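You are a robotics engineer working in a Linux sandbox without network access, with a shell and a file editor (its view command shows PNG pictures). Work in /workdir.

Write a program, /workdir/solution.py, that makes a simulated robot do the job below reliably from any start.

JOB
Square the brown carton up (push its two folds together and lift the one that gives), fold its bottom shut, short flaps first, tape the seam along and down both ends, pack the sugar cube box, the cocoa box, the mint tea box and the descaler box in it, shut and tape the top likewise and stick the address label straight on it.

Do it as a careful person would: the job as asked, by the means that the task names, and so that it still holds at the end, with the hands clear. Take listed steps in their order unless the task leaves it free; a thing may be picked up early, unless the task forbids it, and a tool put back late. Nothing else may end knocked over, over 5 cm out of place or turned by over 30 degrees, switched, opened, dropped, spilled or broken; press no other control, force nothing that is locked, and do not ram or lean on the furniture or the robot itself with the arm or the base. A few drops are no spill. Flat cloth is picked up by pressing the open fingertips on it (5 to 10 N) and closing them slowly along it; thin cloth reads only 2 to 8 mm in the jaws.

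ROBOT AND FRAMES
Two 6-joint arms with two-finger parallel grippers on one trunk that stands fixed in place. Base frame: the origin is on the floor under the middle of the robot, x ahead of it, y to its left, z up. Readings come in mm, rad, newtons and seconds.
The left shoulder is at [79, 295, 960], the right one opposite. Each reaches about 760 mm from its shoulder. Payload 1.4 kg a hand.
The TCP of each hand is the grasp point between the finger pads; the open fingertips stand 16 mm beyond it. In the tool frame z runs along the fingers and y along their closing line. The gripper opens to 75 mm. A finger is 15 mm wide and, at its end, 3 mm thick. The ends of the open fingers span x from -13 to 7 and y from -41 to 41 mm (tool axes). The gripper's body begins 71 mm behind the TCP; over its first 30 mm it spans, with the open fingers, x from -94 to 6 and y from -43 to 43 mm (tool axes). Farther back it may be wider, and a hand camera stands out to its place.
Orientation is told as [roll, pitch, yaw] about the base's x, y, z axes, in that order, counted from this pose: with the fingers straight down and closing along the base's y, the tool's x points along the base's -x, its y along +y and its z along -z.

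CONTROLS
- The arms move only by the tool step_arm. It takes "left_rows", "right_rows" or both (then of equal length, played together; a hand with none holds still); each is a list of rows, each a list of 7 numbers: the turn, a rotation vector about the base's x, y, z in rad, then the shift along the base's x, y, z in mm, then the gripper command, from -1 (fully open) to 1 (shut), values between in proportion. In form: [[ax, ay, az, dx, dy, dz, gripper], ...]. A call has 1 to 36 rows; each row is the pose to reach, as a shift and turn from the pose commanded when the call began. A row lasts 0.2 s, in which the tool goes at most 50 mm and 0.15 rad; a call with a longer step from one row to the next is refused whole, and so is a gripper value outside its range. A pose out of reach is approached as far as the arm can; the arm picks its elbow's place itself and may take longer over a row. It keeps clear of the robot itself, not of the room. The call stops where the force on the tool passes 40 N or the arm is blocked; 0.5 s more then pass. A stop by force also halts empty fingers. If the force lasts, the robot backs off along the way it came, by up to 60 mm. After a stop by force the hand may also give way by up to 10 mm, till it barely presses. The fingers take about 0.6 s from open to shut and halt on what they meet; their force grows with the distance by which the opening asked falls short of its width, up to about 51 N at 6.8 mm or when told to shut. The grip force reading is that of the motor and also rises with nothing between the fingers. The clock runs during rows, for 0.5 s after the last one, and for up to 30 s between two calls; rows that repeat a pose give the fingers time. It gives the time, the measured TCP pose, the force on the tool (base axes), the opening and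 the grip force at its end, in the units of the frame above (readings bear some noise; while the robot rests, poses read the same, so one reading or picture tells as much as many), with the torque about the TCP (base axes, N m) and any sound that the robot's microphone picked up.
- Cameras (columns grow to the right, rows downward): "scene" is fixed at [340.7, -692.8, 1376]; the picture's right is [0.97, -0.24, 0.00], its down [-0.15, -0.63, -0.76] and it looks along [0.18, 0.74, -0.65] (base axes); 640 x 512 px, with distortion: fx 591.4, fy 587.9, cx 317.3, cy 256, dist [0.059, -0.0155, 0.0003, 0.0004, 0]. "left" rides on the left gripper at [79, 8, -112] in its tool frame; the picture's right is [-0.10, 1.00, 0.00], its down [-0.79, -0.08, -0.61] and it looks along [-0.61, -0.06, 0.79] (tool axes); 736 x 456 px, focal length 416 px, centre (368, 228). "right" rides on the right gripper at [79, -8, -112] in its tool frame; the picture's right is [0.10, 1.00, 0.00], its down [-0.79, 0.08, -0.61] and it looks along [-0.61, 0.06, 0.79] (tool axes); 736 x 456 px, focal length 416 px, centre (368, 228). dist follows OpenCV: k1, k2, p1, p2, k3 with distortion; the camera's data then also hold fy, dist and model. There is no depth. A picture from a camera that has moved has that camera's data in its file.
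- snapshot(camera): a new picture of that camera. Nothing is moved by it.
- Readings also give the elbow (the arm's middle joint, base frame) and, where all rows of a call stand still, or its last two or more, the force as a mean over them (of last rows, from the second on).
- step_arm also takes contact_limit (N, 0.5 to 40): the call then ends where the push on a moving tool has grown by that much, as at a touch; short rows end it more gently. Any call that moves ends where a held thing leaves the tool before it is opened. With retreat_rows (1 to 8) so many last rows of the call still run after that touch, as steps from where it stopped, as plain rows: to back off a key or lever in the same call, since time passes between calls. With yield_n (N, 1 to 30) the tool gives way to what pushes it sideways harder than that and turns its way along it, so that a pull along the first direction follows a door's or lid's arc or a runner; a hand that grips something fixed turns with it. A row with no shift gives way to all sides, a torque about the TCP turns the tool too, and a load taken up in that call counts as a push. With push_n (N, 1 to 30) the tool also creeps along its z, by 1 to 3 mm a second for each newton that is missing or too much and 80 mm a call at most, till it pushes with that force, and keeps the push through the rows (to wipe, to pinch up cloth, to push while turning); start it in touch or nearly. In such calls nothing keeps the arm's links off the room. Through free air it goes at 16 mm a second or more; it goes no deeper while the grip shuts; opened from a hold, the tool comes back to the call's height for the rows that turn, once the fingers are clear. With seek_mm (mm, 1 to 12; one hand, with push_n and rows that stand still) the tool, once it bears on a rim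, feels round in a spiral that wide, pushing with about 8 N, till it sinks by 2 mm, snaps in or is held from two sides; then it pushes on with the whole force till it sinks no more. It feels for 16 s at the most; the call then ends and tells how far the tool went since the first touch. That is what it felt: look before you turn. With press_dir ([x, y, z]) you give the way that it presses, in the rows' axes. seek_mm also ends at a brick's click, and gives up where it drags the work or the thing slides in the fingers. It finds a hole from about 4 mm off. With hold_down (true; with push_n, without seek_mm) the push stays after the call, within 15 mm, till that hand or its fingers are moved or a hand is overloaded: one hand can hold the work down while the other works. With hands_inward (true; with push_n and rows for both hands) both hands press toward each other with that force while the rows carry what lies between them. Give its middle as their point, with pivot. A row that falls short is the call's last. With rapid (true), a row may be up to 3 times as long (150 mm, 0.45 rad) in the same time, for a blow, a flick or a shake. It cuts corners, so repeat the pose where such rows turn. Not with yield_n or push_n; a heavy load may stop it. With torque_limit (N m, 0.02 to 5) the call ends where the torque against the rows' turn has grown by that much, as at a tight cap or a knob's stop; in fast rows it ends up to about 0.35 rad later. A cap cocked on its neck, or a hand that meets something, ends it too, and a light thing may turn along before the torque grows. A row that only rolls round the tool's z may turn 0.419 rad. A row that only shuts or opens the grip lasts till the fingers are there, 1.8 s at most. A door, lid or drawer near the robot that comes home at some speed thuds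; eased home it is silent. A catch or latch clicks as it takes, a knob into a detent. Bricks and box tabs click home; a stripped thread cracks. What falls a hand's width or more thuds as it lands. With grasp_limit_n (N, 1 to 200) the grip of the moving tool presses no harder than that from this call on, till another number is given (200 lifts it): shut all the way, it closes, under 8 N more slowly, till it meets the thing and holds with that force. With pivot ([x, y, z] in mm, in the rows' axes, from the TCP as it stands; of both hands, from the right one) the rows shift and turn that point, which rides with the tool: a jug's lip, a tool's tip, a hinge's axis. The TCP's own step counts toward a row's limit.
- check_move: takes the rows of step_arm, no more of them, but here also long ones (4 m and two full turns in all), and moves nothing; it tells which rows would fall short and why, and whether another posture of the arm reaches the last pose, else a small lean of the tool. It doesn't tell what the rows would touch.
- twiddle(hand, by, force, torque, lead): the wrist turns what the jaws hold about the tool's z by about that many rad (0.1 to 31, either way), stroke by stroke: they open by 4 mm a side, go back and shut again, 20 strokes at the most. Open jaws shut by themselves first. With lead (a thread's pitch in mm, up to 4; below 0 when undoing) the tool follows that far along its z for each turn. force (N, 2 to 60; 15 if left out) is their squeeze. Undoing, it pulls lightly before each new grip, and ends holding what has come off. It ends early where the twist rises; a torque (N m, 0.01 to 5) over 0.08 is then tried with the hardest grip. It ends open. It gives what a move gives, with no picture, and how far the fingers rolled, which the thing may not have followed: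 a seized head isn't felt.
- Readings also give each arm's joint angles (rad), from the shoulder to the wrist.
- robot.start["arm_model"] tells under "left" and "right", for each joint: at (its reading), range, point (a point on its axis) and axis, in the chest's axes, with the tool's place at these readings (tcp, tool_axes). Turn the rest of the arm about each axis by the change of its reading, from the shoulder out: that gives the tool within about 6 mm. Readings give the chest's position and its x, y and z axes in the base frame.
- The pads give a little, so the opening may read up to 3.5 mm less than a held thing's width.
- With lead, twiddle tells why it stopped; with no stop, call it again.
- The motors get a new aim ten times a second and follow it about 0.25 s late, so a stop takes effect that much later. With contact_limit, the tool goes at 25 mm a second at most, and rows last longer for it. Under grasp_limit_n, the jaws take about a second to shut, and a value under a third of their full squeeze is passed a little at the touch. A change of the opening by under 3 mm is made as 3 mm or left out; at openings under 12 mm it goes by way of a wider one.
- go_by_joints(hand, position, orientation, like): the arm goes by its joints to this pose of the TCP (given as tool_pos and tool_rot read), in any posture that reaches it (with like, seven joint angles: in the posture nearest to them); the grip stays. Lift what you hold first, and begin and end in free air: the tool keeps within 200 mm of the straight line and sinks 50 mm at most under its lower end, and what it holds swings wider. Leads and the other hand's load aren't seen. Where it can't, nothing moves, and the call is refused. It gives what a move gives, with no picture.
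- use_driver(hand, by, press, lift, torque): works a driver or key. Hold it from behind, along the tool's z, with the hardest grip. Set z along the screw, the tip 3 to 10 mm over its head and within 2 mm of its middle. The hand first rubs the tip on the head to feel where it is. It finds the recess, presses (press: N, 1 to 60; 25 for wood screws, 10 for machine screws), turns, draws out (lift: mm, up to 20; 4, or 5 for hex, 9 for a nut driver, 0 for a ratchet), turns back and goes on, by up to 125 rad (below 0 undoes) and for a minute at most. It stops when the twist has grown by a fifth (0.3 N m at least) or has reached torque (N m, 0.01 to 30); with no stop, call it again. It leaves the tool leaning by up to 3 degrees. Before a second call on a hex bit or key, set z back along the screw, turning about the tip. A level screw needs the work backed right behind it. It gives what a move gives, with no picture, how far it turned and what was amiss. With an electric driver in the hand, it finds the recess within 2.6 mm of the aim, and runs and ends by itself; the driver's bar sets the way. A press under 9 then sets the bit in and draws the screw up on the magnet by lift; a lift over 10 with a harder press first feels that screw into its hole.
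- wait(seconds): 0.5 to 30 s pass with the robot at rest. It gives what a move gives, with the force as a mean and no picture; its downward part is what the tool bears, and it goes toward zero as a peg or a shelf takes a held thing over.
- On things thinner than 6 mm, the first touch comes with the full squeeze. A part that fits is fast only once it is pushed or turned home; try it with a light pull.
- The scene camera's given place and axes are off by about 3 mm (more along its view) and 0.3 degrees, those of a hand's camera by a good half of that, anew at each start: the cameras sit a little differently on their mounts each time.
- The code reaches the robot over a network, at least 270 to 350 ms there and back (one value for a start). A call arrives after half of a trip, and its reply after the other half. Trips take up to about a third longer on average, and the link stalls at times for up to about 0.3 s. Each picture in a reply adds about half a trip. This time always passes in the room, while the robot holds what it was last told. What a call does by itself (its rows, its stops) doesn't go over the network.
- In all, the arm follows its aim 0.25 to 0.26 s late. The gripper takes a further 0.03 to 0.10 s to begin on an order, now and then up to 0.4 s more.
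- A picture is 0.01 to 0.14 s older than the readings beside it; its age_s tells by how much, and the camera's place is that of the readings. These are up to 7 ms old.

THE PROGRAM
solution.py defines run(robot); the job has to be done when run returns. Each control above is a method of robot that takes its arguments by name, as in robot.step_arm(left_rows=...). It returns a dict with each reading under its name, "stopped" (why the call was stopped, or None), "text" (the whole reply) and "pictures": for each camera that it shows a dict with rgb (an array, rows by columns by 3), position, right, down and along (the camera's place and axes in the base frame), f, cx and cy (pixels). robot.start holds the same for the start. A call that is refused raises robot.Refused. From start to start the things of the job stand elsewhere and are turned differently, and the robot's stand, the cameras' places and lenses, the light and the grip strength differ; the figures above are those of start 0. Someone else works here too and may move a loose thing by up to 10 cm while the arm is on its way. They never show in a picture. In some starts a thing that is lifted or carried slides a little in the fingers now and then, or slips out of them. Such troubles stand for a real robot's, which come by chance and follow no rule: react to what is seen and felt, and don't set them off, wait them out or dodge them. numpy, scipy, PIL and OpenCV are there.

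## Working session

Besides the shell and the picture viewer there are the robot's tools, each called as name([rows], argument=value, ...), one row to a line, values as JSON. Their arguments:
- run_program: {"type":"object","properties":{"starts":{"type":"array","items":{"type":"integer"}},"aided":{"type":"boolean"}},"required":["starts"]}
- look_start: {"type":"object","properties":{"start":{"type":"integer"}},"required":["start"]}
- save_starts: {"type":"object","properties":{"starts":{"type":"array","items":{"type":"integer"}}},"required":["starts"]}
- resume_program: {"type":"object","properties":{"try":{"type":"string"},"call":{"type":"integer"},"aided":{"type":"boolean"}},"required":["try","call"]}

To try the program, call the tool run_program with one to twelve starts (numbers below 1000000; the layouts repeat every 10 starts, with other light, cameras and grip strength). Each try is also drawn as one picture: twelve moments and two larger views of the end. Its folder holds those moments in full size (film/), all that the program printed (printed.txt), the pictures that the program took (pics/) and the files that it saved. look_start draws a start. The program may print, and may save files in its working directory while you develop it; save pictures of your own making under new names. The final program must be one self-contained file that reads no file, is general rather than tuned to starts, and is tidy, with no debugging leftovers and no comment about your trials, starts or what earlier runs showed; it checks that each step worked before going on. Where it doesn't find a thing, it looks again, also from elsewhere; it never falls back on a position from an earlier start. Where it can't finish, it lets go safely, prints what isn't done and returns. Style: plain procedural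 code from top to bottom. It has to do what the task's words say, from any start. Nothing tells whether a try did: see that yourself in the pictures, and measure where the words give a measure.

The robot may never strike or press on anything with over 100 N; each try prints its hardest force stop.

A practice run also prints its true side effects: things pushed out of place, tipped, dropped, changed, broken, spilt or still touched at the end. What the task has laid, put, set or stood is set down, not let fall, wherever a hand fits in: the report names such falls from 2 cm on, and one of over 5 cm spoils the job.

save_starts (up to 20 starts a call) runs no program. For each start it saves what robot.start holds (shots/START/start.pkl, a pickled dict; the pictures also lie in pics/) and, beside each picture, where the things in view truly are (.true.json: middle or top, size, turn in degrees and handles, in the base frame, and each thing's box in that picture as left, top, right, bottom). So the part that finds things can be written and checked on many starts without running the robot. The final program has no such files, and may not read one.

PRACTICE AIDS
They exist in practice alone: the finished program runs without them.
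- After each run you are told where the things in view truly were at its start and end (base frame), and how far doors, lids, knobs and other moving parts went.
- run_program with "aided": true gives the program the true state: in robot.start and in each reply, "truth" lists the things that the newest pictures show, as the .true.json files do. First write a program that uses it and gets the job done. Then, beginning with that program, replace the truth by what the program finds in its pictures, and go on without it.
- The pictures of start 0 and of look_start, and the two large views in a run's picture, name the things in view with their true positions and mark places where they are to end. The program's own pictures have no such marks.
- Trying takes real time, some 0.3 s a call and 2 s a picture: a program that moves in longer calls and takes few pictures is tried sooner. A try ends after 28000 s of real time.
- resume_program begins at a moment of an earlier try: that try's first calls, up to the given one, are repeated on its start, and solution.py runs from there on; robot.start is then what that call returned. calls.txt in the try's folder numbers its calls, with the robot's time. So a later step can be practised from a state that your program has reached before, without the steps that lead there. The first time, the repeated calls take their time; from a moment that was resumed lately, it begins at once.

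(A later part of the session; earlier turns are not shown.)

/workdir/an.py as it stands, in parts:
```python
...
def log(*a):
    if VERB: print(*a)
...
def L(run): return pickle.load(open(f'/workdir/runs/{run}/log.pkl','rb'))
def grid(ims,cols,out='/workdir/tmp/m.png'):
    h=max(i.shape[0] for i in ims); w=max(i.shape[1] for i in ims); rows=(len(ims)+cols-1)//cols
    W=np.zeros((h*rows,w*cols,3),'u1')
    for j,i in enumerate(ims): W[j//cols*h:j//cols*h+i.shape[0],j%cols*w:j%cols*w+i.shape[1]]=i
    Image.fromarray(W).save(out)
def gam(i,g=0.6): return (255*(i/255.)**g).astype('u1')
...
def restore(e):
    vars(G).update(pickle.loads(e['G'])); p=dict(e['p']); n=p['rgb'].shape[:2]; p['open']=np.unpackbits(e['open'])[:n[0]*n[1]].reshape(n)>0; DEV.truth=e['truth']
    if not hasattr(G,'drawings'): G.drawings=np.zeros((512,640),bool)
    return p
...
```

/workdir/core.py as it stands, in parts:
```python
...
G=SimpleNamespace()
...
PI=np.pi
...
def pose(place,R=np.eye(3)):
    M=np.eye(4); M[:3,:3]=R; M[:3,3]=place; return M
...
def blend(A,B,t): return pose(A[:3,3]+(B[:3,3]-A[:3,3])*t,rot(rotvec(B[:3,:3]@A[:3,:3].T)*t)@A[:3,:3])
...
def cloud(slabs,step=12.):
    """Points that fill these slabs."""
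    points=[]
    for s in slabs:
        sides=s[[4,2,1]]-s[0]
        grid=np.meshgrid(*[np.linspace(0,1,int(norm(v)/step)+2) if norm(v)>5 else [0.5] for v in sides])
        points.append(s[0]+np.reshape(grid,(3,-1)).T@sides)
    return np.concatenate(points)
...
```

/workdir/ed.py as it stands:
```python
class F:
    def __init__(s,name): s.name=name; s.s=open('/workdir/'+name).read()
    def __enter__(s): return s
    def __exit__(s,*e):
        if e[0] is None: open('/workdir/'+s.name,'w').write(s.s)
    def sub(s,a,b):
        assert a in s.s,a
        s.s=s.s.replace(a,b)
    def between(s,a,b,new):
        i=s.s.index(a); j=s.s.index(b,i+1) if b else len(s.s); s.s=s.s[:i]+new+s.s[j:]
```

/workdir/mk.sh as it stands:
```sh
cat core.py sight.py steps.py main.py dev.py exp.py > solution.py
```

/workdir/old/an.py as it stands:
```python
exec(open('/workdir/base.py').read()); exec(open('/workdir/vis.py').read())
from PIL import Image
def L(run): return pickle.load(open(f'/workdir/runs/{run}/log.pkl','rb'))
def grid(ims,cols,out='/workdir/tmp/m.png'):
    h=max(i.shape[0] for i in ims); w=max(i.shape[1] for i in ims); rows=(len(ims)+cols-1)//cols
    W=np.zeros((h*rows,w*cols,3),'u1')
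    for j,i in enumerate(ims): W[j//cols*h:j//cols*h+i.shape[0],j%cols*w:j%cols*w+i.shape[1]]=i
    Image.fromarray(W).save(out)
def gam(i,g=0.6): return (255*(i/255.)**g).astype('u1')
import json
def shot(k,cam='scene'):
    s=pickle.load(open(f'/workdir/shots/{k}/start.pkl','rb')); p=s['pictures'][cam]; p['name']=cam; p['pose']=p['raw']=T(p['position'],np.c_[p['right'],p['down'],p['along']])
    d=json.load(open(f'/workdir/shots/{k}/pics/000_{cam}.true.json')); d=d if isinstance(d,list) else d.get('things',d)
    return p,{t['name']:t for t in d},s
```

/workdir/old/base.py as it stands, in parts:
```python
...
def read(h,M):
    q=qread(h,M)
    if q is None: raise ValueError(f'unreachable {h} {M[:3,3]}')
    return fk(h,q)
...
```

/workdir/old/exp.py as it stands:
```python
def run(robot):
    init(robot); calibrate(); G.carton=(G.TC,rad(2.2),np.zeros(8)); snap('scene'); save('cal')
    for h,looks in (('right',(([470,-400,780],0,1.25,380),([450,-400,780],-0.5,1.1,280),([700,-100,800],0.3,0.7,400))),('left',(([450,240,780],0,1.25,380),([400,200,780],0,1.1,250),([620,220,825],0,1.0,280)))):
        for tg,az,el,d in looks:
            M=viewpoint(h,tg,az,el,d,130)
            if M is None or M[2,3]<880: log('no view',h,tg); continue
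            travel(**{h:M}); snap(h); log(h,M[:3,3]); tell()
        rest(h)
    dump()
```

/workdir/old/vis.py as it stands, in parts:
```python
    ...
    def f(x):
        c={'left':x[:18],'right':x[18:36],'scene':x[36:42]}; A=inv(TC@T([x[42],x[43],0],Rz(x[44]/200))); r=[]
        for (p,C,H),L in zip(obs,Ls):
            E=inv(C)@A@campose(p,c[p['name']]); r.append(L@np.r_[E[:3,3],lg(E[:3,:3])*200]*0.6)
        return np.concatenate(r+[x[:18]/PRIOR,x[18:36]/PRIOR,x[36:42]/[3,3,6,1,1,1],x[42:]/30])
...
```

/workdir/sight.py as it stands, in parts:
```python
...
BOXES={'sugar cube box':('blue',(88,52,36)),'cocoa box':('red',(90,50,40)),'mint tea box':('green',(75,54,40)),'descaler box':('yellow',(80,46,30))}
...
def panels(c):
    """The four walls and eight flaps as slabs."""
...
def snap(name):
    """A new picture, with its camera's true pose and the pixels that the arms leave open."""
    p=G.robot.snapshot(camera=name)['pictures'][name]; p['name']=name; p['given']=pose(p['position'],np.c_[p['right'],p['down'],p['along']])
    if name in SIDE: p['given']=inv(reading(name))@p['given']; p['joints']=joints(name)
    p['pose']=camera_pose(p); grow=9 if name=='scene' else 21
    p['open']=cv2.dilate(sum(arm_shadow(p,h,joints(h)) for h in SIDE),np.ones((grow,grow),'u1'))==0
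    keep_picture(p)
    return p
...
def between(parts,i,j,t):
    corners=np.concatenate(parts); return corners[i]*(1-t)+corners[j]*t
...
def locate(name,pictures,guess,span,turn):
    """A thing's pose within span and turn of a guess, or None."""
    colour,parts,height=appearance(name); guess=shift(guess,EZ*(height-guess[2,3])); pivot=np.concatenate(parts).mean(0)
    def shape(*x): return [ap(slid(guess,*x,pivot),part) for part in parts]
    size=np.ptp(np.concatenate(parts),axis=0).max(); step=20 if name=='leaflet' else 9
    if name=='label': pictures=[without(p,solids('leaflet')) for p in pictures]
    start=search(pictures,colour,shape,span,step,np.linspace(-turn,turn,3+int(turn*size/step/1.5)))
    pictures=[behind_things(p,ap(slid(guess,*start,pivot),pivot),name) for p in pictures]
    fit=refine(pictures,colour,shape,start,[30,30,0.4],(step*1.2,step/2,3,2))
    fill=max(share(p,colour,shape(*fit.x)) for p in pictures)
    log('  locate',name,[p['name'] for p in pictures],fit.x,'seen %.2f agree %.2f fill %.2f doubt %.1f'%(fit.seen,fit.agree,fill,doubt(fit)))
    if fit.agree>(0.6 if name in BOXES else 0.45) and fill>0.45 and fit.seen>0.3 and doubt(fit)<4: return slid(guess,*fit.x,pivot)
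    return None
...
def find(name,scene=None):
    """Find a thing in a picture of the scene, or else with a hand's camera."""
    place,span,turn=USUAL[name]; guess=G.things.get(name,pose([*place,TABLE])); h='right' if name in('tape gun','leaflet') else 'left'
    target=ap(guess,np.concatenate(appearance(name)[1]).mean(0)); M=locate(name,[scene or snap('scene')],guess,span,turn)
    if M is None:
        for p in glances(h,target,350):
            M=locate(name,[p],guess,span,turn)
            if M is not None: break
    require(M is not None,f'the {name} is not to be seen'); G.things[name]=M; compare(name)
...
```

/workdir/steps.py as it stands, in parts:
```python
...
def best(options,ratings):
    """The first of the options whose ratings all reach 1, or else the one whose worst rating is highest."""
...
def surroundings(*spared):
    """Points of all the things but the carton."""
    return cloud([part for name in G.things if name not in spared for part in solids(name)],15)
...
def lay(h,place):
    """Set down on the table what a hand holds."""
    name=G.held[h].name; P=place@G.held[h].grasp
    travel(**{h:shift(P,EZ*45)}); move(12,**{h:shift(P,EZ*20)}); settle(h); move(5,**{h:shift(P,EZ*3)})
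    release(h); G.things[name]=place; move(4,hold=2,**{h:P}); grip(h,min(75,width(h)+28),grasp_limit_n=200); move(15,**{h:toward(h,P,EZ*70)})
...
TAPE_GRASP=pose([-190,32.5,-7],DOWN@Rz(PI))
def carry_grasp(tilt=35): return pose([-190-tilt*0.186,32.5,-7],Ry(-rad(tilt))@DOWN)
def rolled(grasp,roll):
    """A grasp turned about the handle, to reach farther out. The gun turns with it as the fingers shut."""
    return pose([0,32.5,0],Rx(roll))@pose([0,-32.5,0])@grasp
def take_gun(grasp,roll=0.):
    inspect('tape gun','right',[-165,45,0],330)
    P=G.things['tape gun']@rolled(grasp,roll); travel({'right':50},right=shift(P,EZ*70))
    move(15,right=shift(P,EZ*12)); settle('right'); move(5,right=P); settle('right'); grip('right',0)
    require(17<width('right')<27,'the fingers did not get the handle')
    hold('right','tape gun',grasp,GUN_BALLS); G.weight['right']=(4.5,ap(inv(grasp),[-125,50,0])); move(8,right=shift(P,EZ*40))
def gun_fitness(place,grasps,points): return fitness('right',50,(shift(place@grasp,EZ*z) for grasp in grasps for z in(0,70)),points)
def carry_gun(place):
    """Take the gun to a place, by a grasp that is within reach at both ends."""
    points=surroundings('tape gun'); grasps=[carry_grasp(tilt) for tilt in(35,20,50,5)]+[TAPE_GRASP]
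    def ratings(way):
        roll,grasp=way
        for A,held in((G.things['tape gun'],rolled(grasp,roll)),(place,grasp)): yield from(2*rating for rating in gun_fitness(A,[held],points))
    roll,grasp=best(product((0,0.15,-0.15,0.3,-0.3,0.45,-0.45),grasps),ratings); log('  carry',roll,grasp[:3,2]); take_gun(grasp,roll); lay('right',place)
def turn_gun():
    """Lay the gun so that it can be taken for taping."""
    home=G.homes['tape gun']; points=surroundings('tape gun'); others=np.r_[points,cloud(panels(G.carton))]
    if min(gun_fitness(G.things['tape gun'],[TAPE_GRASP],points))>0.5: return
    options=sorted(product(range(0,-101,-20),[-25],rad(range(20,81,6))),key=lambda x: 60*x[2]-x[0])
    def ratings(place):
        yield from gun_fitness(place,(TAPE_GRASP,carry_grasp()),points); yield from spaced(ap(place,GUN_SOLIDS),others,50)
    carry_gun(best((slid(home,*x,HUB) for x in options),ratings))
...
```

resume_program(try="142_start61", call=205, aided=true)

```text
start 61: the program ran to its end; ended at 843 s after 120 calls; force stops 0; side effects: none; picture: runs/147_start61/film.png
truly, at the start (base frame, mm): sugar cube box middle [404.0, 217.0, 768.0], turned -25.0 degrees; brown carton inside top [485.0, 19.0, 828.0], turned -111.0 degrees; cocoa box middle [395.0, 318.0, 770.0], turned 11.0 degrees; mint tea box middle [541.0, 225.0, 770.0], turned 28.0 degrees; descaler box middle [549.0, 333.0, 765.0], turned -4.0 degrees; address label middle [646.0, 283.0, 825.0], turned -89.0 degrees; brown carton back bottom flap middle [390.0, -106.0, 761.0], turned to 0.0 degrees (shut 90.0, open 0.0); brown carton right bottom flap middle [383.0, -135.0, 754.0], turned to -0.0 degrees (shut 90.0, open 0.0); brown carton front bottom flap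 middle [443.0, 35.0, 752.0], turned to 0.0 degrees (shut 90.0, open 0.0); brown carton back wall middle [473.0, -137.0, 761.0], turned to 178.0 degrees (shut 90.0, open 0.0); brown carton left bottom flap middle [458.0, 61.0, 758.0], turned to 0.0 degrees (shut 90.0, open 0.0); brown carton right wall middle [463.0, -165.0, 754.0], turned to 2.0 degrees (shut 90.0, open 0.0); brown carton left wall middle [537.0, 31.0, 758.0], turned to 2.0 degrees (shut 90.0, open 0.0); brown carton back top flap middle [556.0, -169.0, 761.0], turned to 0.0 degrees (shut 90.0, open 0.0); brown carton front top flap middle [610.0, -28.0, 752.0], turned to 0.0 degrees (shut 90.0, open 0.0); brown carton left top flap middle [617.0, 1.0, 758.0], turned to 0.0 degrees (shut 90.0, open 0.0)
truly, at the end (base frame, mm): brown carton middle [447.0, -156.0, 876.0], turned -35.0 degrees; sugar cube box middle [404.0, 217.0, 768.0], turned -25.0 degrees; brown carton inside top [491.0, -93.0, 921.0], turned -35.0 degrees; cocoa box middle [395.0, 318.0, 770.0], turned 11.0 degrees; mint tea box middle [541.0, 225.0, 770.0], turned 28.0 degrees; descaler box middle [549.0, 333.0, 765.0], turned -4.0 degrees; address label middle [646.0, 283.0, 825.0], turned -89.0 degrees; teal t-shirt middle [487.0, 593.0, 799.0], its own corners (two of the hem, then the upper outer ends) [[495.0, 500.0, 758.0], [469.0, 603.0, 757.0], [611.0, 512.0, 767.0], [428.0, 525.0, 756.0]], the middle of its top edge [519.0, 701.0, 759.0], 12% lying open; kit crate middle [510.0, 601.0, 792.0], turned 0.0 degrees; red tape gun middle [514.0, -395.0, 779.0], turned 52.0 degrees; brown carton front bottom flap middle [469.0, -125.0, 927.0], turned to 90.4 degrees (shut 90.0, open 0.0)
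truly, parts that move: brown carton back bottom flap turns from 90 (shut) to 0 (open) degrees: 0 at the start, 0 to 90.6 on the way, 90.5 at the end; brown carton right bottom flap turns from 90 (shut) to 0 (open) degrees: -0 at the start, -0 to 99.3 on the way, 99.2 at the end; brown carton front bottom flap turns from 90 (shut) to 0 (open) degrees: 0 at the start, 0 to 90.6 on the way, 90.4 at the end; brown carton back wall turns from 90 (shut) to 0 (open) degrees: 178 at the start, 92.5 to 178 on the way, 92.6 at the end; brown carton left bottom flap turns from 90 (shut) to 0 (open) degrees: 0 at the start, 0 to 99.9 on the way, 99.8 at the end; brown carton right wall turns from 90 (shut) to 0 (open) degrees: 2 at the start, 2 to 87.5 on the way, 87.4 at the end; brown carton left wall turns from 90 (shut) to 0 (open) degrees: 2 at the start, 2 to 87.5 on the way, 87.5 at the end; brown carton back top flap turns from 90 (shut) to 0 (open) degrees: 0 at the start, 0 to 0 on the way, 0 at the end
Could not tape the seam: test slip.
```

```bash
cd /workdir && grep -v "SEE [a-su-z]\|route\|  roll\|locate [a-su-z]\|carton \[" runs/147_start61/dbg.txt | cut -c1-170 | sed -n '12,62p'; grep -h -A1 "locate tape gun" runs/12*_start*/dbg.txt runs/142_start*/dbg.txt | grep -B1 "SEE tape" | grep locate | sed 's/.*gun \[.\([a-z]*\).*seen/\1/' | awk '{print $1,"agree",$4,"fill",$6,"doubt",$8,"seen",$2}' > tmp/g.txt; sort -k3 -n tmp/g.txt | head -5; sort -k5 -n tmp/g.txt | head -4; sort -k7 -n -r tmp/g.txt | head -4
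```

```text
#214 t=590 R [ 498.7 -433.1  769.5] e=[-2.2  0.1 -2.5] F=[-3.8  1.4  0.6] w=49.8; 
#215 t=591 R [ 501.4 -433.8  770.3] e=[ 0.6 -0.6 -1.7] F=[-2.   1.6 -0.5] w=49.8; 
#216 t=592 R [ 501.2 -432.7  771. ] e=[ 0.5  0.4 -1. ] F=[ 2.6 -0.5 -1.9] w=49.8; 
#217 t=594 R [ 501.4 -433.2  771.1] e=[ 0.7 -0.  -0.9] F=[ 0.7  0.  -0.3] w=21.7; 
#218 t=596 R [ 499.  -431.3  809. ] e=[-1.9  2.  -3. ] F=[-5.3  2.1 -5.3] w=21.7; 
#219 t=600 R [ 608.5 -362.3  987.7] e=[ 4.6 11.3 23.4] F=[ 2.5 -1.6 -0.3] w=0.0; ['heard: thud']
#220 t=602 R [ 608.5 -362.3  988.8] e=[ 4.6 11.3 24.5] F=[ 2.6 -1.4 -0.3] w=0.0; 
TROUBLE test slip [('tape', 1214), ('run_gun', 1180), ('travel', 305)]
#221 t=604 R [ 607.6 -358.2  992.3] e=[-1.5  3.4  3.1] F=[-11.6   3.2  -4.9] w=0.0; 
#222 t=606 R [ 587.4 -364.3 1025.6] e=[-0.3  3.3 -2.7] F=[ 5. -2.  0.] w=0.0; 
#223 t=610 R [ 169.7 -447.7 1007.5] e=[1.8 0.2 2.7] F=[ 2.3 -1.3  1.8] w=0.0; 
  locate tape gun ['scene'] [142.7  23.7   0.4] seen 0.97 agree 0.93 fill 0.95 doubt 0.4
  SEE tape gun [ 753. -242.  779.] 72
  best of rated 1.00 @1 turn_gun.<locals>.ratings
  best of rated 1.00 @1 carry_gun.<locals>.ratings
  carry -0.45 [ 0.6  0.  -0.8]
#226 t=619 R [ 550.1 -364.9  952.8] e=[-3.3  4.6  5.2] F=[-6.5  0.2 -1.5] w=74.9; 
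  locate tape gun ['right'] [6.5 2.5 0. ] seen 0.99 agree 0.84 fill 0.98 doubt 0.3
  SEE tape gun [ 757. -238.  779.] 73 err [ 2.3 -2.5  0. ] 0.5
#228 t=623 R [ 672.6 -415.2  849.4] e=[2.3 1.4 6.9] F=[ 5.5 -1.7  0.9] w=49.8; 
#229 t=625 R [ 671.  -414.7  789.4] e=[0.7 1.9 4.9] F=[-2.2  1.   2. ] w=49.8; 
#230 t=626 R [ 671.  -415.1  783. ] e=[ 0.7  1.5 -1.6] F=[-7.9  3.   1. ] w=49.8; 
#231 t=627 R [ 671.1 -416.8  781.6] e=[ 0.8 -0.3 -3.1] F=[ 0.8 -0.5  0.1] w=49.8; 
#232 t=628 R [ 666.8 -415.5  779.4] e=[-3.7  1.  -5.4] F=[ 6.7 -1.6 -1. ] w=49.8; 
#233 t=630 R [ 668.1 -415.9  777.5] e=[-2.3  0.5  4.7] F=[-5.1  1.9  3.4] w=49.8; 
#234 t=631 R [ 670.4 -416.6  777.7] e=[ 0.1 -0.1  5. ] F=[-9.3  2.6  4.7] w=50.2; 
#235 t=632 R [ 669.8 -416.2  777.4] e=[-0.5  0.2  4.7] F=[ 0.3 -1.   7.1] w=50.2; 
#236 t=634 R [ 670.9 -416.   778.4] e=[0.7 0.6 5.9] F=[-7.6  2.1  7.1] w=50.2; 
#237 t=636 R [ 681.1 -413.2  787.7] e=[11.3  3.7 15.8] F=[-2.1 -0.2  6.9] w=22.0; 
#238 t=638 R [ 673.4 -416.1  794. ] e=[  3.2   0.5 -18.5] F=[ 3.  -1.1 -6.9] w=21.7; 
#239 t=641 R [ 495.4 -440.1  800.1] e=[  0.1   1.2 -16.9] F=[ 5.3 -3.6 -5.5] w=21.7; 
#240 t=642 R [ 496.  -440.9  782.5] e=[ 0.9  0.2 -9.4] F=[ 0.6  0.6 -1.4] w=21.7; 
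#241 t=644 R [ 494.8 -440.7  785.2] e=[-0.4  0.4 -6.8] F=[-3.   1.6 -5.1] w=21.7; 
#242 t=645 R [ 493.1 -440.5  784.7] e=[-2.2  0.7 -7.3] F=[ 3.3 -0.5 -6. ] w=21.7; 
#243 t=646 R [ 495.8 -441.8  792.6] e=[ 0.8 -0.7  0.6] F=[ 2.1 -1.1 -6.2] w=21.7; 
#244 t=648 R [ 497.6 -443.   783.9] e=[ 2.8 -2.   8.9] F=[-2.1  1.6 -1.9] w=21.7; 
#245 t=649 R [ 492.1 -444.8  774.7] e=[-3.  -4.   2.4] F=[-1.1  1.2  1.9] w=21.7; 
#246 t=651 R [ 493.4 -444.8  775. ] e=[-1.7 -4.   2.8] F=[-0.1  0.1  1.1] w=49.8; 
#247 t=653 R [ 494.6 -445.1  841.8] e=[-0.5 -4.3 -0.4] F=[ 0.8 -0.8 -2.8] w=49.8; 
#248 t=657 R [ 428.4 -389.6  963.6] e=[0.2 0.1 2.2] F=[-0.4  0.8 -2.4] w=74.9; 
  locate tape gun ['right'] [-6.4 -5.1  0. ] seen 1.00 agree 0.96 fill 0.97 doubt 0.2
  SEE tape gun [ 637. -313.  779.] 52 err [1.4 0.1 0. ] 0.5
#250 t=662 R [ 495.5 -443.7  849. ] e=[ 2.  -2.5  7. ] F=[-3.7  1.5  0.2] w=49.8; 
#251 t=664 R [ 495.5 -444.1  790.7] e=[ 2.  -2.8  6.7] F=[0.  1.  1.4] w=49.8; 
#252 t=665 R [ 492.  -441.9  781.1] e=[-2.  -0.4 -2.9] F=[-3.6  0.9  0.4] w=49.8; 
#253 t=666 R [ 493.5 -441.5  782.8] e=[-0.3  0.1 -1.2] F=[-0.6  0.5 -0.9] w=49.8; 
#254 t=668 R [ 495.1 -441.7  772.9] e=[ 1.4 -0.2  0.9] F=[ 0.9 -0.7  1.6] w=49.8; 
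#255 t=669 R [ 492.9 -441.   771. ] e=[-0.9  0.6 -1. ] F=[0.1 0.3 0.9] w=49.8; 
#256 t=671 R [ 493.2 -441.1  771.5] e=[-0.6  0.5 -0.5] F=[-2.2  0.8  1.6] w=21.7; 
#257 t=673 R [ 493.  -440.3  806.8] e=[-0.9  1.3 -5.2] F=[ 4.4 -1.  -6.4] w=21.7; 
#258 t=682 R [ 630.  -189.1 1171.2] e=[-1.9  3.3 -0.8] F=[-0.6 -0.4 -2.2] w=21.7; 
right agree 0.82 fill 0.97 doubt 0.3 seen 0.92
right agree 0.86 fill 0.96 doubt 0.2 seen 0.95
right agree 0.86 fill 0.97 doubt 0.2 seen 0.92
right agree 0.86 fill 0.97 doubt 0.2 seen 0.94
right agree 0.86 fill 0.97 doubt 0.2 seen 0.95
right agree 0.88 fill 0.95 doubt 0.3 seen 0.75
right agree 0.86 fill 0.96 doubt 0.2 seen 0.95
right agree 0.89 fill 0.96 doubt 0.2 seen 0.97
right agree 0.90 fill 0.96 doubt 0.2 seen 0.95
scene agree 0.98 fill 0.96 doubt 0.6 seen 1.00
scene agree 0.98 fill 0.96 doubt 0.6 seen 1.00
scene agree 1.00 fill 0.98 doubt 0.5 seen 0.50
scene agree 0.99 fill 0.98 doubt 0.5 seen 1.00
```

```bash
cd /workdir && python3 - <<'EOF'
from ed import F
with F('steps.py') as f:
    f.sub("@pose([0,-32.5,0])@grasp\n","@pose([0,-32.5,0])@grasp@pose([0,0,-16*abs(roll)])\n")
    f.between('    """Take the gun to a place, by a grasp',"def turn_gun():",'''    """Take the gun to a place by a grasp that is within reach at both ends, or else halfway there."""
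    points=np.r_[surroundings('tape gun'),cloud(panels(G.carton))]; source=G.things['tape gun']
    ways=list(product((0,0.15,-0.15,0.3,-0.3,0.45,-0.45),[carry_grasp(tilt) for tilt in(35,20,50,5)]+[TAPE_GRASP]))
    def ratings(way):
        roll,grasp=way
        for A,held in((source,rolled(grasp,roll)),(place,grasp)): yield from(2*rating for rating in gun_fitness(A,[held],points))
    if min(ratings(best(ways,ratings)))<-5: place=blend(source,place,0.5)
    roll,grasp=best(ways,ratings); log('  carry',roll,grasp[:3,2]); take_gun(grasp,roll); lay('right',place)
''')
with F('sight.py') as f:
    f.sub("""    if fit.agree>(0.6 if name in BOXES else 0.45) and fill>0.45""","""    if fit.agree>(0.45 if name in('label','leaflet') else 0.6) and fill>0.45""")
    f.sub("""; M=locate(name,[scene or snap('scene')],guess,span,turn)
    if M is None:
""","""; scene=scene or snap('scene'); M=locate(name,[scene],guess,span,turn)
    if M is None and name=='tape gun': span,turn=span+50,PI; M=locate(name,[scene],guess,span,turn)
    if M is None:
""")
EOF
sed -i 's/^ROW=4.*/ROW=2; OPEN=[29]; AFTER=9/' exp.py; sh mk.sh; cat > t8.py <<'EOF'
exec(open('an.py').read())
import time
e=[e for e in L('146_start61') if e['p']['name']=='scene' and e['n']>212][1]; p=restore(e); print(e['n'])
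t=time.time(); find('tape gun',p); print(time.time()-t)
EOF
python3 t8.py
```

```text
214
  locate tape gun ['scene'] [ 68.  167.8   0.4] seen 1.00 agree 0.43 fill 0.48 doubt 3.5
  locate tape gun ['scene'] [ 91.8 234.1   3. ] seen 1.00 agree 0.95 fill 0.91 doubt 0.5
  SEE tape gun [ 470. -211.  779.] -137
3.194074869155884
```

resume_program(try="142_start61", call=205, aided=true)

```text
start 61: the program ran to its end; ended at 859 s after 120 calls; force stops 0; side effects: none; picture: runs/148_start61/film.png
truly, at the start (base frame, mm): sugar cube box middle [404.0, 217.0, 768.0], turned -25.0 degrees; brown carton inside top [485.0, 19.0, 828.0], turned -111.0 degrees; cocoa box middle [395.0, 318.0, 770.0], turned 11.0 degrees; mint tea box middle [541.0, 225.0, 770.0], turned 28.0 degrees; descaler box middle [549.0, 333.0, 765.0], turned -4.0 degrees; address label middle [646.0, 283.0, 825.0], turned -89.0 degrees; brown carton back bottom flap middle [390.0, -106.0, 761.0], turned to 0.0 degrees (shut 90.0, open 0.0); brown carton right bottom flap middle [383.0, -135.0, 754.0], turned to -0.0 degrees (shut 90.0, open 0.0); brown carton front bottom flap middle [443.0, 35.0, 752.0], turned to 0.0 degrees (shut 90.0, open 0.0); brown carton back wall middle [473.0, -137.0, 761.0], turned to 178.0 degrees (shut 90.0, open 0.0); brown carton left bottom flap middle [458.0, 61.0, 758.0], turned to 0.0 degrees (shut 90.0, open 0.0); brown carton right wall middle [463.0, -165.0, 754.0], turned to 2.0 degrees (shut 90.0, open 0.0); brown carton left wall middle [537.0, 31.0, 758.0], turned to 2.0 degrees (shut 90.0, open 0.0); brown carton back top flap middle [556.0, -169.0, 761.0], turned to 0.0 degrees (shut 90.0, open 0.0); brown carton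 front top flap middle [610.0, -28.0, 752.0], turned to 0.0 degrees (shut 90.0, open 0.0); brown carton left top flap middle [617.0, 1.0, 758.0], turned to 0.0 degrees (shut 90.0, open 0.0)
truly, at the end (base frame, mm): brown carton middle [446.0, -151.0, 876.0], turned -36.0 degrees; sugar cube box middle [404.0, 217.0, 768.0], turned -25.0 degrees; brown carton inside top [491.0, -89.0, 921.0], turned -36.0 degrees; cocoa box middle [395.0, 318.0, 770.0], turned 11.0 degrees; mint tea box middle [541.0, 225.0, 770.0], turned 28.0 degrees; descaler box middle [549.0, 333.0, 765.0], turned -4.0 degrees; address label middle [646.0, 283.0, 825.0], turned -89.0 degrees; teal t-shirt middle [487.0, 593.0, 799.0], its own corners (two of the hem, then the upper outer ends) [[495.0, 500.0, 758.0], [469.0, 603.0, 757.0], [611.0, 512.0, 767.0], [428.0, 525.0, 756.0]], the middle of its top edge [519.0, 701.0, 759.0], 12% lying open; kit crate middle [510.0, 601.0, 792.0], turned 0.0 degrees; red tape gun middle [525.0, -377.0, 779.0], turned 51.0 degrees
truly, parts that move: brown carton back bottom flap turns from 90 (shut) to 0 (open) degrees: 0 at the start, 0 to 90.6 on the way, 90.5 at the end; brown carton right bottom flap turns from 90 (shut) to 0 (open) degrees: -0 at the start, -0 to 99.3 on the way, 99.2 at the end; brown carton front bottom flap turns from 90 (shut) to 0 (open) degrees: 0 at the start, 0 to 90.6 on the way, 90.4 at the end; brown carton back wall turns from 90 (shut) to 0 (open) degrees: 178 at the start, 92.5 to 178 on the way, 92.6 at the end; brown carton left bottom flap turns from 90 (shut) to 0 (open) degrees: 0 at the start, 0 to 99.9 on the way, 99.8 at the end; brown carton right wall turns from 90 (shut) to 0 (open) degrees: 2 at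 the start, 2 to 87.5 on the way, 87.4 at the end; brown carton left wall turns from 90 (shut) to 0 (open) degrees: 2 at the start, 2 to 87.5 on the way, 87.5 at the end; brown carton back top flap turns from 90 (shut) to 0 (open) degrees: 0 at the start, 0 to 0 on the way, 0 at the end
Could not tape the seam: the tape gun has slid in the fingers.
```

```bash
cd /workdir && grep -v "SEE [a-su-z]\|route\|  roll\|locate [a-su-z]\|carton \[" runs/148_start61/dbg.txt | cut -c1-170 | sed -n '14,50p'; cat > t8.py <<'EOF'
exec(open('an.py').read())
E=L('148_start61'); ims=[]
for e in E:
    if 215<e['n']<250 and e['p']['name']!='scene': print(e['n'],e['p']['name']); ims.append(gam(e['p']['rgb']))
grid(ims[:4],2)
EOF
python3 t8.py
```

```text
#216 t=601 R [ 627.5 -190.7 1211.2] e=[-4.7  1.9 40.4] F=[ 6.1 -0.6  3.3] w=0.0; 
#217 t=608 L [ 458.1  -65.  1016.4] e=[ 2.1 -5.6  4.4] F=[-5.5  4.6 -3.2] w=74.9; 
  gun aside -60 score -6.4
TROUBLE the tape gun has slid in the fingers [('tape', 1217), ('run_gun', 1183), ('sight_gun', 1154)]
#219 t=610 L [ 458.6  -65.4 1017.3] e=[ 1. -2.  2.] F=[-4.9  4.2 -4.1] w=74.9; R [ 626.7 -189.6 1211.3] e=[-0.7  0.8  1. ] F=[-5.9 -0.1 -4.1] w=0.0; 
#220 t=611 L [ 458.6  -65.4 1017.3] e=[ 1. -2.  2.] F=[-4.8  4.5 -2.8] w=74.9; 
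#221 t=612 L [ 458.6  -65.4 1017.3] e=[ 1. -2.  2.] F=[-4.5  4.4 -3.3] w=74.9; 
#222 t=613 L [ 458.7  -65.6 1017.9] e=[ 1.1 -2.2  2.7] F=[-4.4  4.2 -2.7] w=74.9; 
#223 t=614 L [ 458.7  -65.6 1017.9] e=[ 1.1 -2.2  2.7] F=[-4.8  4.1 -2.7] w=74.9; 
#224 t=616 R [ 601.5 -225.4 1205.5] e=[ 2.5  0.1 -4.9] F=[4.3 0.5 0.3] w=0.0; 
#225 t=622 L [ 234.9  520.8 1004.7] e=[-0.5  4.6  1. ] F=[2.9 2.  2. ] w=74.9; 
#226 t=627 R [ 170.5 -446.8 1004.8] e=[ 2.5  0.9 -0. ] F=[1.3 0.1 1.7] w=0.0; 
  locate tape gun ['scene'] [15.1 -7.3  0.7] seen 0.75 agree 0.97 fill 0.97 doubt 0.5
  SEE tape gun [ 579. -248.  779.] 92 err [-2.2  1.   0. ] -0.3
  best of rated 1.00 @1 turn_gun.<locals>.ratings
  best of rated 1.00 @1 carry_gun.<locals>.ratings
  best of rated 1.00 @1 carry_gun.<locals>.ratings
  carry 0 [ 0.1  0.  -1. ]
#229 t=636 R [ 460.1 -393.3  959.2] e=[-1.7  2.5 -2.2] F=[-9.   2.6 -3.7] w=74.9; 
  locate tape gun ['right'] [3.6 1.9 0. ] seen 0.89 agree 0.90 fill 0.97 doubt 0.2
  SEE tape gun [ 581. -245.  779.] 93 err [ 0.3 -0.6  0. ] 0.5
#231 t=641 R [ 556.9 -436.9  844.4] e=[0.3 0.8 2.4] F=[-1.7  0.4 -0.3] w=50.2; 
#232 t=643 R [ 558.  -437.4  787.1] e=[1.5 0.2 3.1] F=[-1.9 -0.9  2.5] w=50.2; 
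#233 t=644 R [ 557.4 -439.4  784.9] e=[ 0.9 -1.9  0.9] F=[ 2.7 -1.2  2.5] w=50.2; 
#234 t=646 R [ 557.2 -439.2  784.9] e=[ 0.6 -1.7  0.9] F=[-5.9  0.4  2.3] w=50.2; 
#235 t=647 R [ 557.6 -439.   784.8] e=[ 1.1 -1.4  0.8] F=[-0.5 -0.7  1.8] w=50.2; 
#236 t=648 R [ 557.2 -440.5  781.7] e=[ 0.8 -3.   9.6] F=[ 5.2 -2.7  7.3] w=50.2; 
#237 t=650 R [ 558.2 -441.6  779.7] e=[ 1.7 -4.1  7.7] F=[-7.7 -0.5  7.2] w=50.2; 
#238 t=651 R [ 555.6 -437.1  765.9] e=[-1.   0.6 -6.1] F=[ 0.  -1.3  5.7] w=49.8; 
#239 t=652 R [ 555.8 -437.9  766.6] e=[-0.8 -0.3 -5.4] F=[ 1.8 -2.4  2.9] w=50.2; 
#240 t=654 R [ 557.7 -434.9  766.4] e=[ 1.   2.8 -5.5] F=[-3.5 -0.5  2.4] w=21.7; 
#241 t=656 R [ 554.6 -431.4  790.4] e=[ -2.4   6.5 -21.5] F=[13.4 -3.6 -5.9] w=21.7; 
#242 t=660 R [ 494.4 -428.4  793.2] e=[ -4.7   9.  -23.7] F=[11.3 -1.8 -5.2] w=21.7; 
#243 t=661 R [ 496.5 -428.9  777.7] e=[ -2.4   8.3 -14.2] F=[ 6.5 -1.5 -3.8] w=21.7; 
#244 t=662 R [ 493.7 -434.7  778.8] e=[ -5.3   2.3 -13.2] F=[ 2.6 -0.7 -5.5] w=21.7; 
#245 t=664 R [ 496.9 -436.1  787.4] e=[-2.   0.9 -4.7] F=[ 0.5  0.1 -6. ] w=21.7; 
#246 t=665 R [ 500.8 -437.9  793.7] e=[ 2.3 -1.1  1.7] F=[ 3.8 -0.2 -5.2] w=21.7; 
218 left
230 right
```

View /workdir/tmp/m.png

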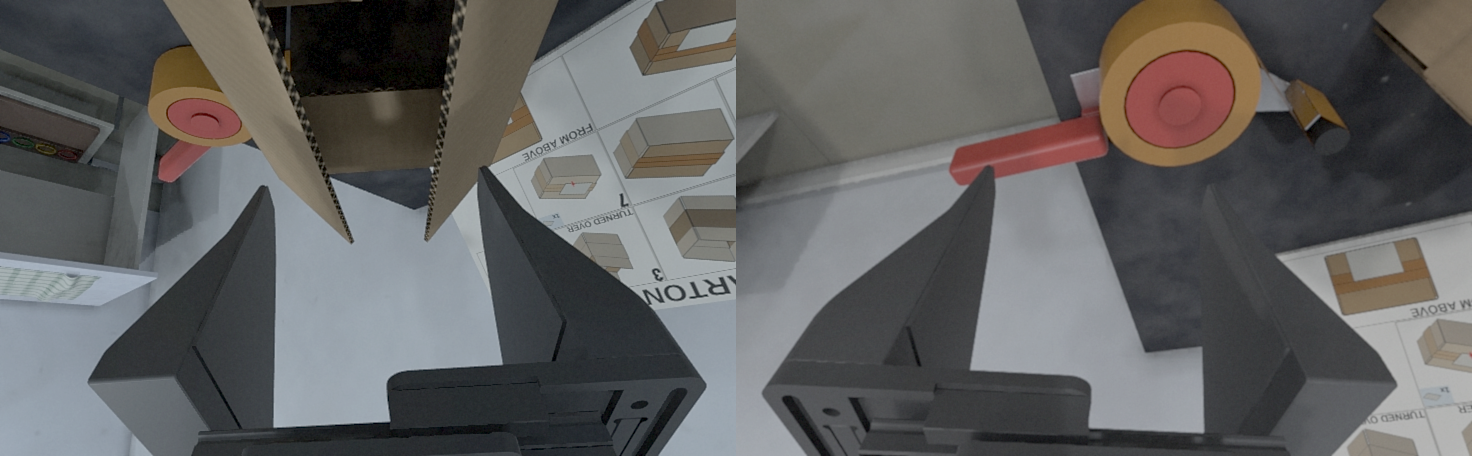

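```bash
cd /workdir && sed -i 's/^ROW=2.*/ROW=2; OPEN=[22]; AFTER=9/' exp.py; sh mk.sh
```

```text
(no output)
```

resume_program(try="142_start61", call=205, aided=true)

```text
start 61: the program ran to its end; ended at 1050 s after 194 calls; force stops 0; side effects: none; picture: runs/149_start61/film.png
truly, at the start (base frame, mm): sugar cube box middle [404.0, 217.0, 768.0], turned -25.0 degrees; brown carton inside top [485.0, 19.0, 828.0], turned -111.0 degrees; cocoa box middle [395.0, 318.0, 770.0], turned 11.0 degrees; mint tea box middle [541.0, 225.0, 770.0], turned 28.0 degrees; descaler box middle [549.0, 333.0, 765.0], turned -4.0 degrees; address label middle [646.0, 283.0, 825.0], turned -89.0 degrees; brown carton back bottom flap middle [390.0, -106.0, 761.0], turned to 0.0 degrees (shut 90.0, open 0.0); brown carton right bottom flap middle [383.0, -135.0, 754.0], turned to -0.0 degrees (shut 90.0, open 0.0); brown carton front bottom flap middle [443.0, 35.0, 752.0], turned to 0.0 degrees (shut 90.0, open 0.0); brown carton back wall middle [473.0, -137.0, 761.0], turned to 178.0 degrees (shut 90.0, open 0.0); brown carton left bottom flap middle [458.0, 61.0, 758.0], turned to 0.0 degrees (shut 90.0, open 0.0); brown carton right wall middle [463.0, -165.0, 754.0], turned to 2.0 degrees (shut 90.0, open 0.0); brown carton left wall middle [537.0, 31.0, 758.0], turned to 2.0 degrees (shut 90.0, open 0.0); brown carton back top flap middle [556.0, -169.0, 761.0], turned to 0.0 degrees (shut 90.0, open 0.0); brown carton front top flap middle [610.0, -28.0, 752.0], turned to 0.0 degrees (shut 90.0, open 0.0); brown carton left top flap middle [617.0, 1.0, 758.0], turned to 0.0 degrees (shut 90.0, open 0.0)
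truly, at the end (base frame, mm): brown carton middle [452.0, -161.0, 876.0], turned -33.0 degrees; sugar cube box middle [404.0, 217.0, 768.0], turned -25.0 degrees; brown carton inside top [494.0, -96.0, 921.0], turned -33.0 degrees; cocoa box middle [395.0, 318.0, 770.0], turned 11.0 degrees; mint tea box middle [541.0, 225.0, 770.0], turned 28.0 degrees; descaler box middle [549.0, 333.0, 765.0], turned -4.0 degrees; address label middle [646.0, 283.0, 825.0], turned -89.0 degrees; teal t-shirt middle [487.0, 593.0, 799.0], its own corners (two of the hem, then the upper outer ends) [[495.0, 500.0, 758.0], [469.0, 603.0, 757.0], [611.0, 512.0, 767.0], [428.0, 525.0, 756.0]], the middle of its top edge [519.0, 701.0, 759.0], 12% lying open; kit crate middle [510.0, 601.0, 792.0], turned 0.0 degrees; red tape gun middle [510.0, -385.0, 779.0], turned 52.0 degrees
truly, parts that move: brown carton back bottom flap turns from 90 (shut) to 0 (open) degrees: 0 at the start, 0 to 90.6 on the way, 90.5 at the end; brown carton right bottom flap turns from 90 (shut) to 0 (open) degrees: -0 at the start, -0 to 99.3 on the way, 99.1 at the end; brown carton front bottom flap turns from 90 (shut) to 0 (open) degrees: 0 at the start, 0 to 90.6 on the way, 90.4 at the end; brown carton back wall turns from 90 (shut) to 0 (open) degrees: 178 at the start, 92.5 to 178 on the way, 92.6 at the end; brown carton left bottom flap turns from 90 (shut) to 0 (open) degrees: 0 at the start, 0 to 99.9 on the way, 99.7 at the end; brown carton right wall turns from 90 (shut) to 0 (open) degrees: 2 at the start, 2 to 87.5 on the way, 87.4 at the end; brown carton left wall turns from 90 (shut) to 0 (open) degrees: 2 at the start, 2 to 87.5 on the way, 87.4 at the end; brown carton back top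 flap turns from 90 (shut) to 0 (open) degrees: 0 at the start, 0 to 1 on the way, 1 at the end
Could not tape the seam: the tape gun has slid in the fingers.
Could not tape the seam: the tape does not go down the far end.
```

```bash
cd /workdir && grep -v "SEE [a-su-z]\|route\|  roll\|locate [a-su-z]\|carton \[" runs/149_start61/dbg.txt | cut -c1-170 | sed -n '14,52p'
```

```text
#216 t=593 R [ 500.5 -433.9  769.5] e=[-0.3 -0.7 -2.4] F=[ 3.7 -1.2 -0.1] w=21.7; 
#217 t=595 R [ 501.2 -433.1  809.6] e=[ 0.4  0.1 -2.4] F=[ 0.4  0.4 -5.8] w=21.7; 
#218 t=604 R [ 625.4 -191.3 1213.9] e=[-6.9  1.4 43.1] F=[ 2.8 -0.5  3.3] w=0.0; 
#219 t=610 L [ 458.1  -65.1 1016.8] e=[ 2.1 -5.7  4.8] F=[ 4.7 -4.1  4. ] w=74.9; 
  gun aside -60 score -6.0
TROUBLE the tape gun has slid in the fingers [('tape', 1217), ('run_gun', 1183), ('sight_gun', 1154)]
#221 t=613 L [ 458.1  -65.  1017. ] e=[ 0.6 -2.   2. ] F=[-4.1  4.4 -4. ] w=74.9; R [ 622.1 -190.6 1219.8] e=[-2.9  0.5  4.8] F=[-9.4 -0.4 -5.6] w=0.0; 
#222 t=614 L [ 453.7  -60.8 1022.4] e=[-0.1 -0.6 -0.4] F=[-5.   5.3 -4.6] w=74.9; 
#223 t=615 L [ 453.5  -60.4 1023.9] e=[-0.3 -0.3  1.1] F=[-0.8  1.4 -2.1] w=74.9; 
#224 t=616 L [ 453.7  -60.6 1024.5] e=[-0.1 -0.4  1.7] F=[-1.5  1.2 -2.2] w=74.9; 
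#225 t=618 R [ 598.1 -226.5 1212.9] e=[ 1.5 -0.3 -2.1] F=[ 9.9 -0.7  4.2] w=0.0; 
#226 t=624 L [ 235.8  521.7 1004.5] e=[0.5 5.5 0.8] F=[2.7 2.4 1.7] w=74.9; 
#227 t=628 R [ 168.4 -447.6 1007.7] e=[0.5 0.2 2.9] F=[ 1.1 -1.4  1.3] w=0.0; 
  locate tape gun ['scene'] [ 90.4 -12.1   0.3] seen 0.78 agree 1.00 fill 0.95 doubt 0.4
  SEE tape gun [ 705. -282.  779.] 69
  best of rated 1.00 @1 turn_gun.<locals>.ratings
  best of rated 1.00 @1 carry_gun.<locals>.ratings
  best of rated 1.00 @1 carry_gun.<locals>.ratings
  carry -0.3 [ 0.6  0.  -0.8]
#230 t=637 R [ 503.2 -396.9  951. ] e=[1.9 0.2 3.6] F=[-2.9 -0.1 -0.6] w=74.9; 
  locate tape gun ['right'] [6.7 1.4 0. ] seen 1.00 agree 0.84 fill 0.97 doubt 0.3
  SEE tape gun [ 710. -279.  779.] 70 err [ 1.9 -1.4  0. ] 1.1
#232 t=642 R [ 611.4 -455.4  850.7] e=[-1.3 -0.   4.6] F=[-11.2   5.6  -0.6] w=50.2; 
#233 t=643 R [ 614.6 -456.8  793.9] e=[ 2.  -1.4  5.9] F=[ 6.5 -3.6  1.7] w=50.2; 
#234 t=645 R [ 612.6 -455.3  786.1] e=[-0.1  0.1 -1.9] F=[-10.9   6.3   1.6] w=50.2; 
#235 t=646 R [ 613.7 -455.1  787.3] e=[ 1.   0.3 -0.7] F=[-6.3  3.6  0.6] w=50.2; 
#236 t=648 R [ 613.3 -455.   777.3] e=[0.6 0.5 1.3] F=[-6.2  2.9  1.6] w=50.2; 
#237 t=650 R [ 614.2 -454.2  781.9] e=[1.6 1.4 6. ] F=[ 0.6 -0.5  3.5] w=21.7; 
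#238 t=652 R [ 612.4 -452.8  808. ] e=[-0.4  2.8 -7.9] F=[ 0.1  0.5 -5.8] w=21.7; 
#239 t=655 R [ 495.  -439.9  813.8] e=[-0.2  1.3 -3.2] F=[ 3.3 -1.8 -4.9] w=21.7; 
#240 t=656 R [ 495.7 -440.3  791.8] e=[ 0.5  0.9 -0.2] F=[-2.1  0.7 -1.6] w=21.7; 
#241 t=658 R [ 495.7 -441.4  776.8] e=[ 0.6 -0.2  1.8] F=[-0.2  1.  -2.4] w=21.7; 
#242 t=660 R [ 492.2 -442.3  770.3] e=[-3.  -1.2 -1.9] F=[0. 0. 5.] w=21.7; 
#243 t=662 R [ 492.6 -442.5  770.5] e=[-2.7 -1.4 -1.6] F=[-1.   0.3  2.2] w=49.8; 
#244 t=664 R [ 493.6 -442.7  835. ] e=[-1.7 -1.6 -7.2] F=[-1.7  0.8 -2.4] w=49.8; 
#245 t=667 R [ 430.2 -388.5  958.7] e=[ 1.7  1.5 -2.8] F=[ 1.3 -0.9 -2.5] w=74.9; 
  locate tape gun ['right'] [-3.  -1.6  0. ] seen 0.97 agree 0.91 fill 0.97 doubt 0.2
  SEE tape gun [ 641. -311.  779.] 51 err [ 1.6 -0.5  0. ] 1.1
#247 t=672 R [ 499.2 -437.9  843.1] e=[ 2.5 -0.1  1.1] F=[-4.6  2.2  0.8] w=49.8; 
```

```bash
cd /workdir && grep -v "SEE [a-su-z]\|route\|locate [a-su-z]\|carton \[" runs/149_start61/dbg.txt | cut -c1-170 | sed -n '/straddle/,$p' | sed -n '/  far/,/TROUBLE/p' | head -44;  grep "sounds\|  down\|tail" runs/149_start61/dbg.txt; cat > t8.py <<'EOF'
exec(open('an.py').read())
E=L('149_start61'); ims=[]
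for e in E:
    if e['n']>300 and e['p']['name']=='left': print(e['n'],e['p']['name']); ims.append(gam(e['p']['rgb']))
grid(ims[:4],2)
EOF
python3 t8.py
```

```text
  far
#295 t=782 R [ 292.4   99.4 1039.4] e=[0.1 0.6 9.8] F=[ 0.6  1.3 -2.8] w=21.7; 
  roll [  6.1 123.8  42.3] 0
#296 t=786 R [ 296.3   91.7 1017.2] e=[-15.5  18.4  14.4] F=[-2.9  3.  -1.5] w=21.7; ['heard: rip']
  roll [ -0.7 113.3  24. ] 0
#297 t=788 R [ 296.7   91.9 1006.9] e=[-15.3  18.4  14.2] F=[-4.5  2.5 -1.5] w=21.7; 
  roll [ -0.4 113.1  13.6] 0
#298 t=790 R [296.8  91.7 997.4] e=[-15.3  18.1  14.7] F=[-3.7  3.1  0. ] w=21.7; 
  roll [ -0.4 113.    4. ] 1
#299 t=791 R [297.   92.1 992.4] e=[-15.2  18.4  13.7] F=[-3.3  3.1 -2. ] w=21.7; 
  roll [ -0.4 112.7  -0.4] 1
  down 112.72646620861005 -0.3601147875176167
#300 t=795 R [ 319.7   73.5 1027.5] e=[-12.1  12.7   6.1] F=[-2.8  2.5 -7.5] w=21.7; 
  roll [  2.  112.7   3.2] 0
#301 t=797 R [ 333.3   61.  1043. ] e=[-12.8  13.    6.4] F=[-2.4  3.  -8.3] w=21.7; 
  roll [  2.3 112.6   5. ] -2
#302 t=800 R [ 345.8   49.5 1056.6] e=[-13.3  13.7   6.8] F=[-3.4  2.7 -5.7] w=21.7; ['heard: snap']
  roll [  2.2 115.    7.2] -3
  sounds [' rip, rip rip', ' rip rip rip rip, rip rip, rip rip, rip', ' rip ']
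#303 t=802 R [ 349.2   44.3 1062.8] e=[ 1.2 -1.2  5.6] F=[ 0.7  1.  -7.8] w=21.7; 
#304 t=805 L [539.2 -55.3 954.1] e=[-2.2 -1.2 -9.6] F=[-2.3  0.1 -3.1] w=0.0; 
#305 t=810 L [ 234.8  515.3 1002. ] e=[-0.8 -1.1 -1.8] F=[ 0.2  0.8 -1. ] w=0.0; 
#306 t=813 R [ 342.7   47.8 1153.5] e=[-0.  -2.1  6.3] F=[ 0.9  0.2 -8.5] w=21.7; 
#307 t=830 R [ 374.9 -350.8 1003.7] e=[-116.1   84.6  187.6] F=[-3.4  1.1 -6.7] w=21.7; 
#308 t=834 R [ 496.5 -437.4  823.7] e=[-0.1  0.4  6.7] F=[-4.8  2.2 -4.6] w=21.7; 
#309 t=835 R [ 497.3 -437.9  799.5] e=[ 0.7 -0.   7.5] F=[ 0.2  0.  -1.8] w=21.7; 
#310 t=836 R [ 496.6 -437.3  792. ] e=[-0.1  0.6 -0.1] F=[-3.9  0.5 -2.2] w=21.7; 
#311 t=838 R [ 498.6 -437.6  776.8] e=[2.  0.3 1.8] F=[ 0.  -0.4 -2. ] w=21.7; 
#312 t=839 R [ 495.3 -438.8  769.5] e=[-1.5 -1.  -2.4] F=[-2.5  0.6  1.8] w=21.7; 
#313 t=841 R [ 495.2 -437.8  768.6] e=[-1.6 -0.  -3.3] F=[-3.3  1.1  1.6] w=49.8; 
#314 t=843 R [ 494.  -437.1  833.5] e=[-3.   0.8 -8.5] F=[ 1.5 -0.8 -2.4] w=49.8; 
#315 t=847 R [ 168.  -447.7 1004.4] e=[-0.2  0.1 -0.5] F=[ 1.7 -1.   1.1] w=49.8; 
  seam [1. 1. 1. 1. 1. 1. 1. 1. 1. 1. 1. 1. 1.]
#318 t=854 L [365.4   2.  981.7] e=[-1.7 -1.7 -1.7] F=[-2.5  3.4 -1.4] w=74.9; 
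#320 t=859 L [ 234.   518.  1003.5] e=[-1.5  1.6 -0.3] F=[2.6 4.  3.2] w=74.9; 
  tail [1.  1.  1.  1.  0.9 0.1 0.  0.  0.  0.  0.  0.  0.  0.  0.  0.  0.  0.  0. ]
TROUBLE the tape does not go down the far end [('tape', 1221)]
  far
#376 t=986 R [ 279.9   74.1 1036.1] e=[ 1.7 -0.9  6.5] F=[ 0.4 -0.9 -1.9] w=21.7; 
  roll [  1.5 122.3  38.5] -1
#377 t=990 R [ 286.4   68.4 1018.3] e=[-13.1  15.2  13.8] F=[-4.8  2.7 -0.3] w=21.7; ['heard: rip, rip']
  roll [ -2.2 111.5  23.8] 1
#378 t=992 R [ 287.    69.5 1005.5] e=[-13.3  15.3  10.8] F=[-4.7  4.7 -0.4] w=21.7; 
  roll [ -1.9 111.2  11.7] 2
  down 112.72646620861005 -0.3601147875176167
  sounds [' rip, rip rip', ' rip rip rip rip, rip rip, rip rip, rip', ' rip ']
  tail [1.  1.  1.  1.  0.9 0.1 0.  0.  0.  0.  0.  0.  0.  0.  0.  0.  0.  0.  0. ]
  down 111.59505254757048 1.5084427299476886
  sounds [' rip, rip rip', ' rip rip rip rip, rip rip, rip rip, rip rip', ' rip, rip rip ']
319 left
333 left
```

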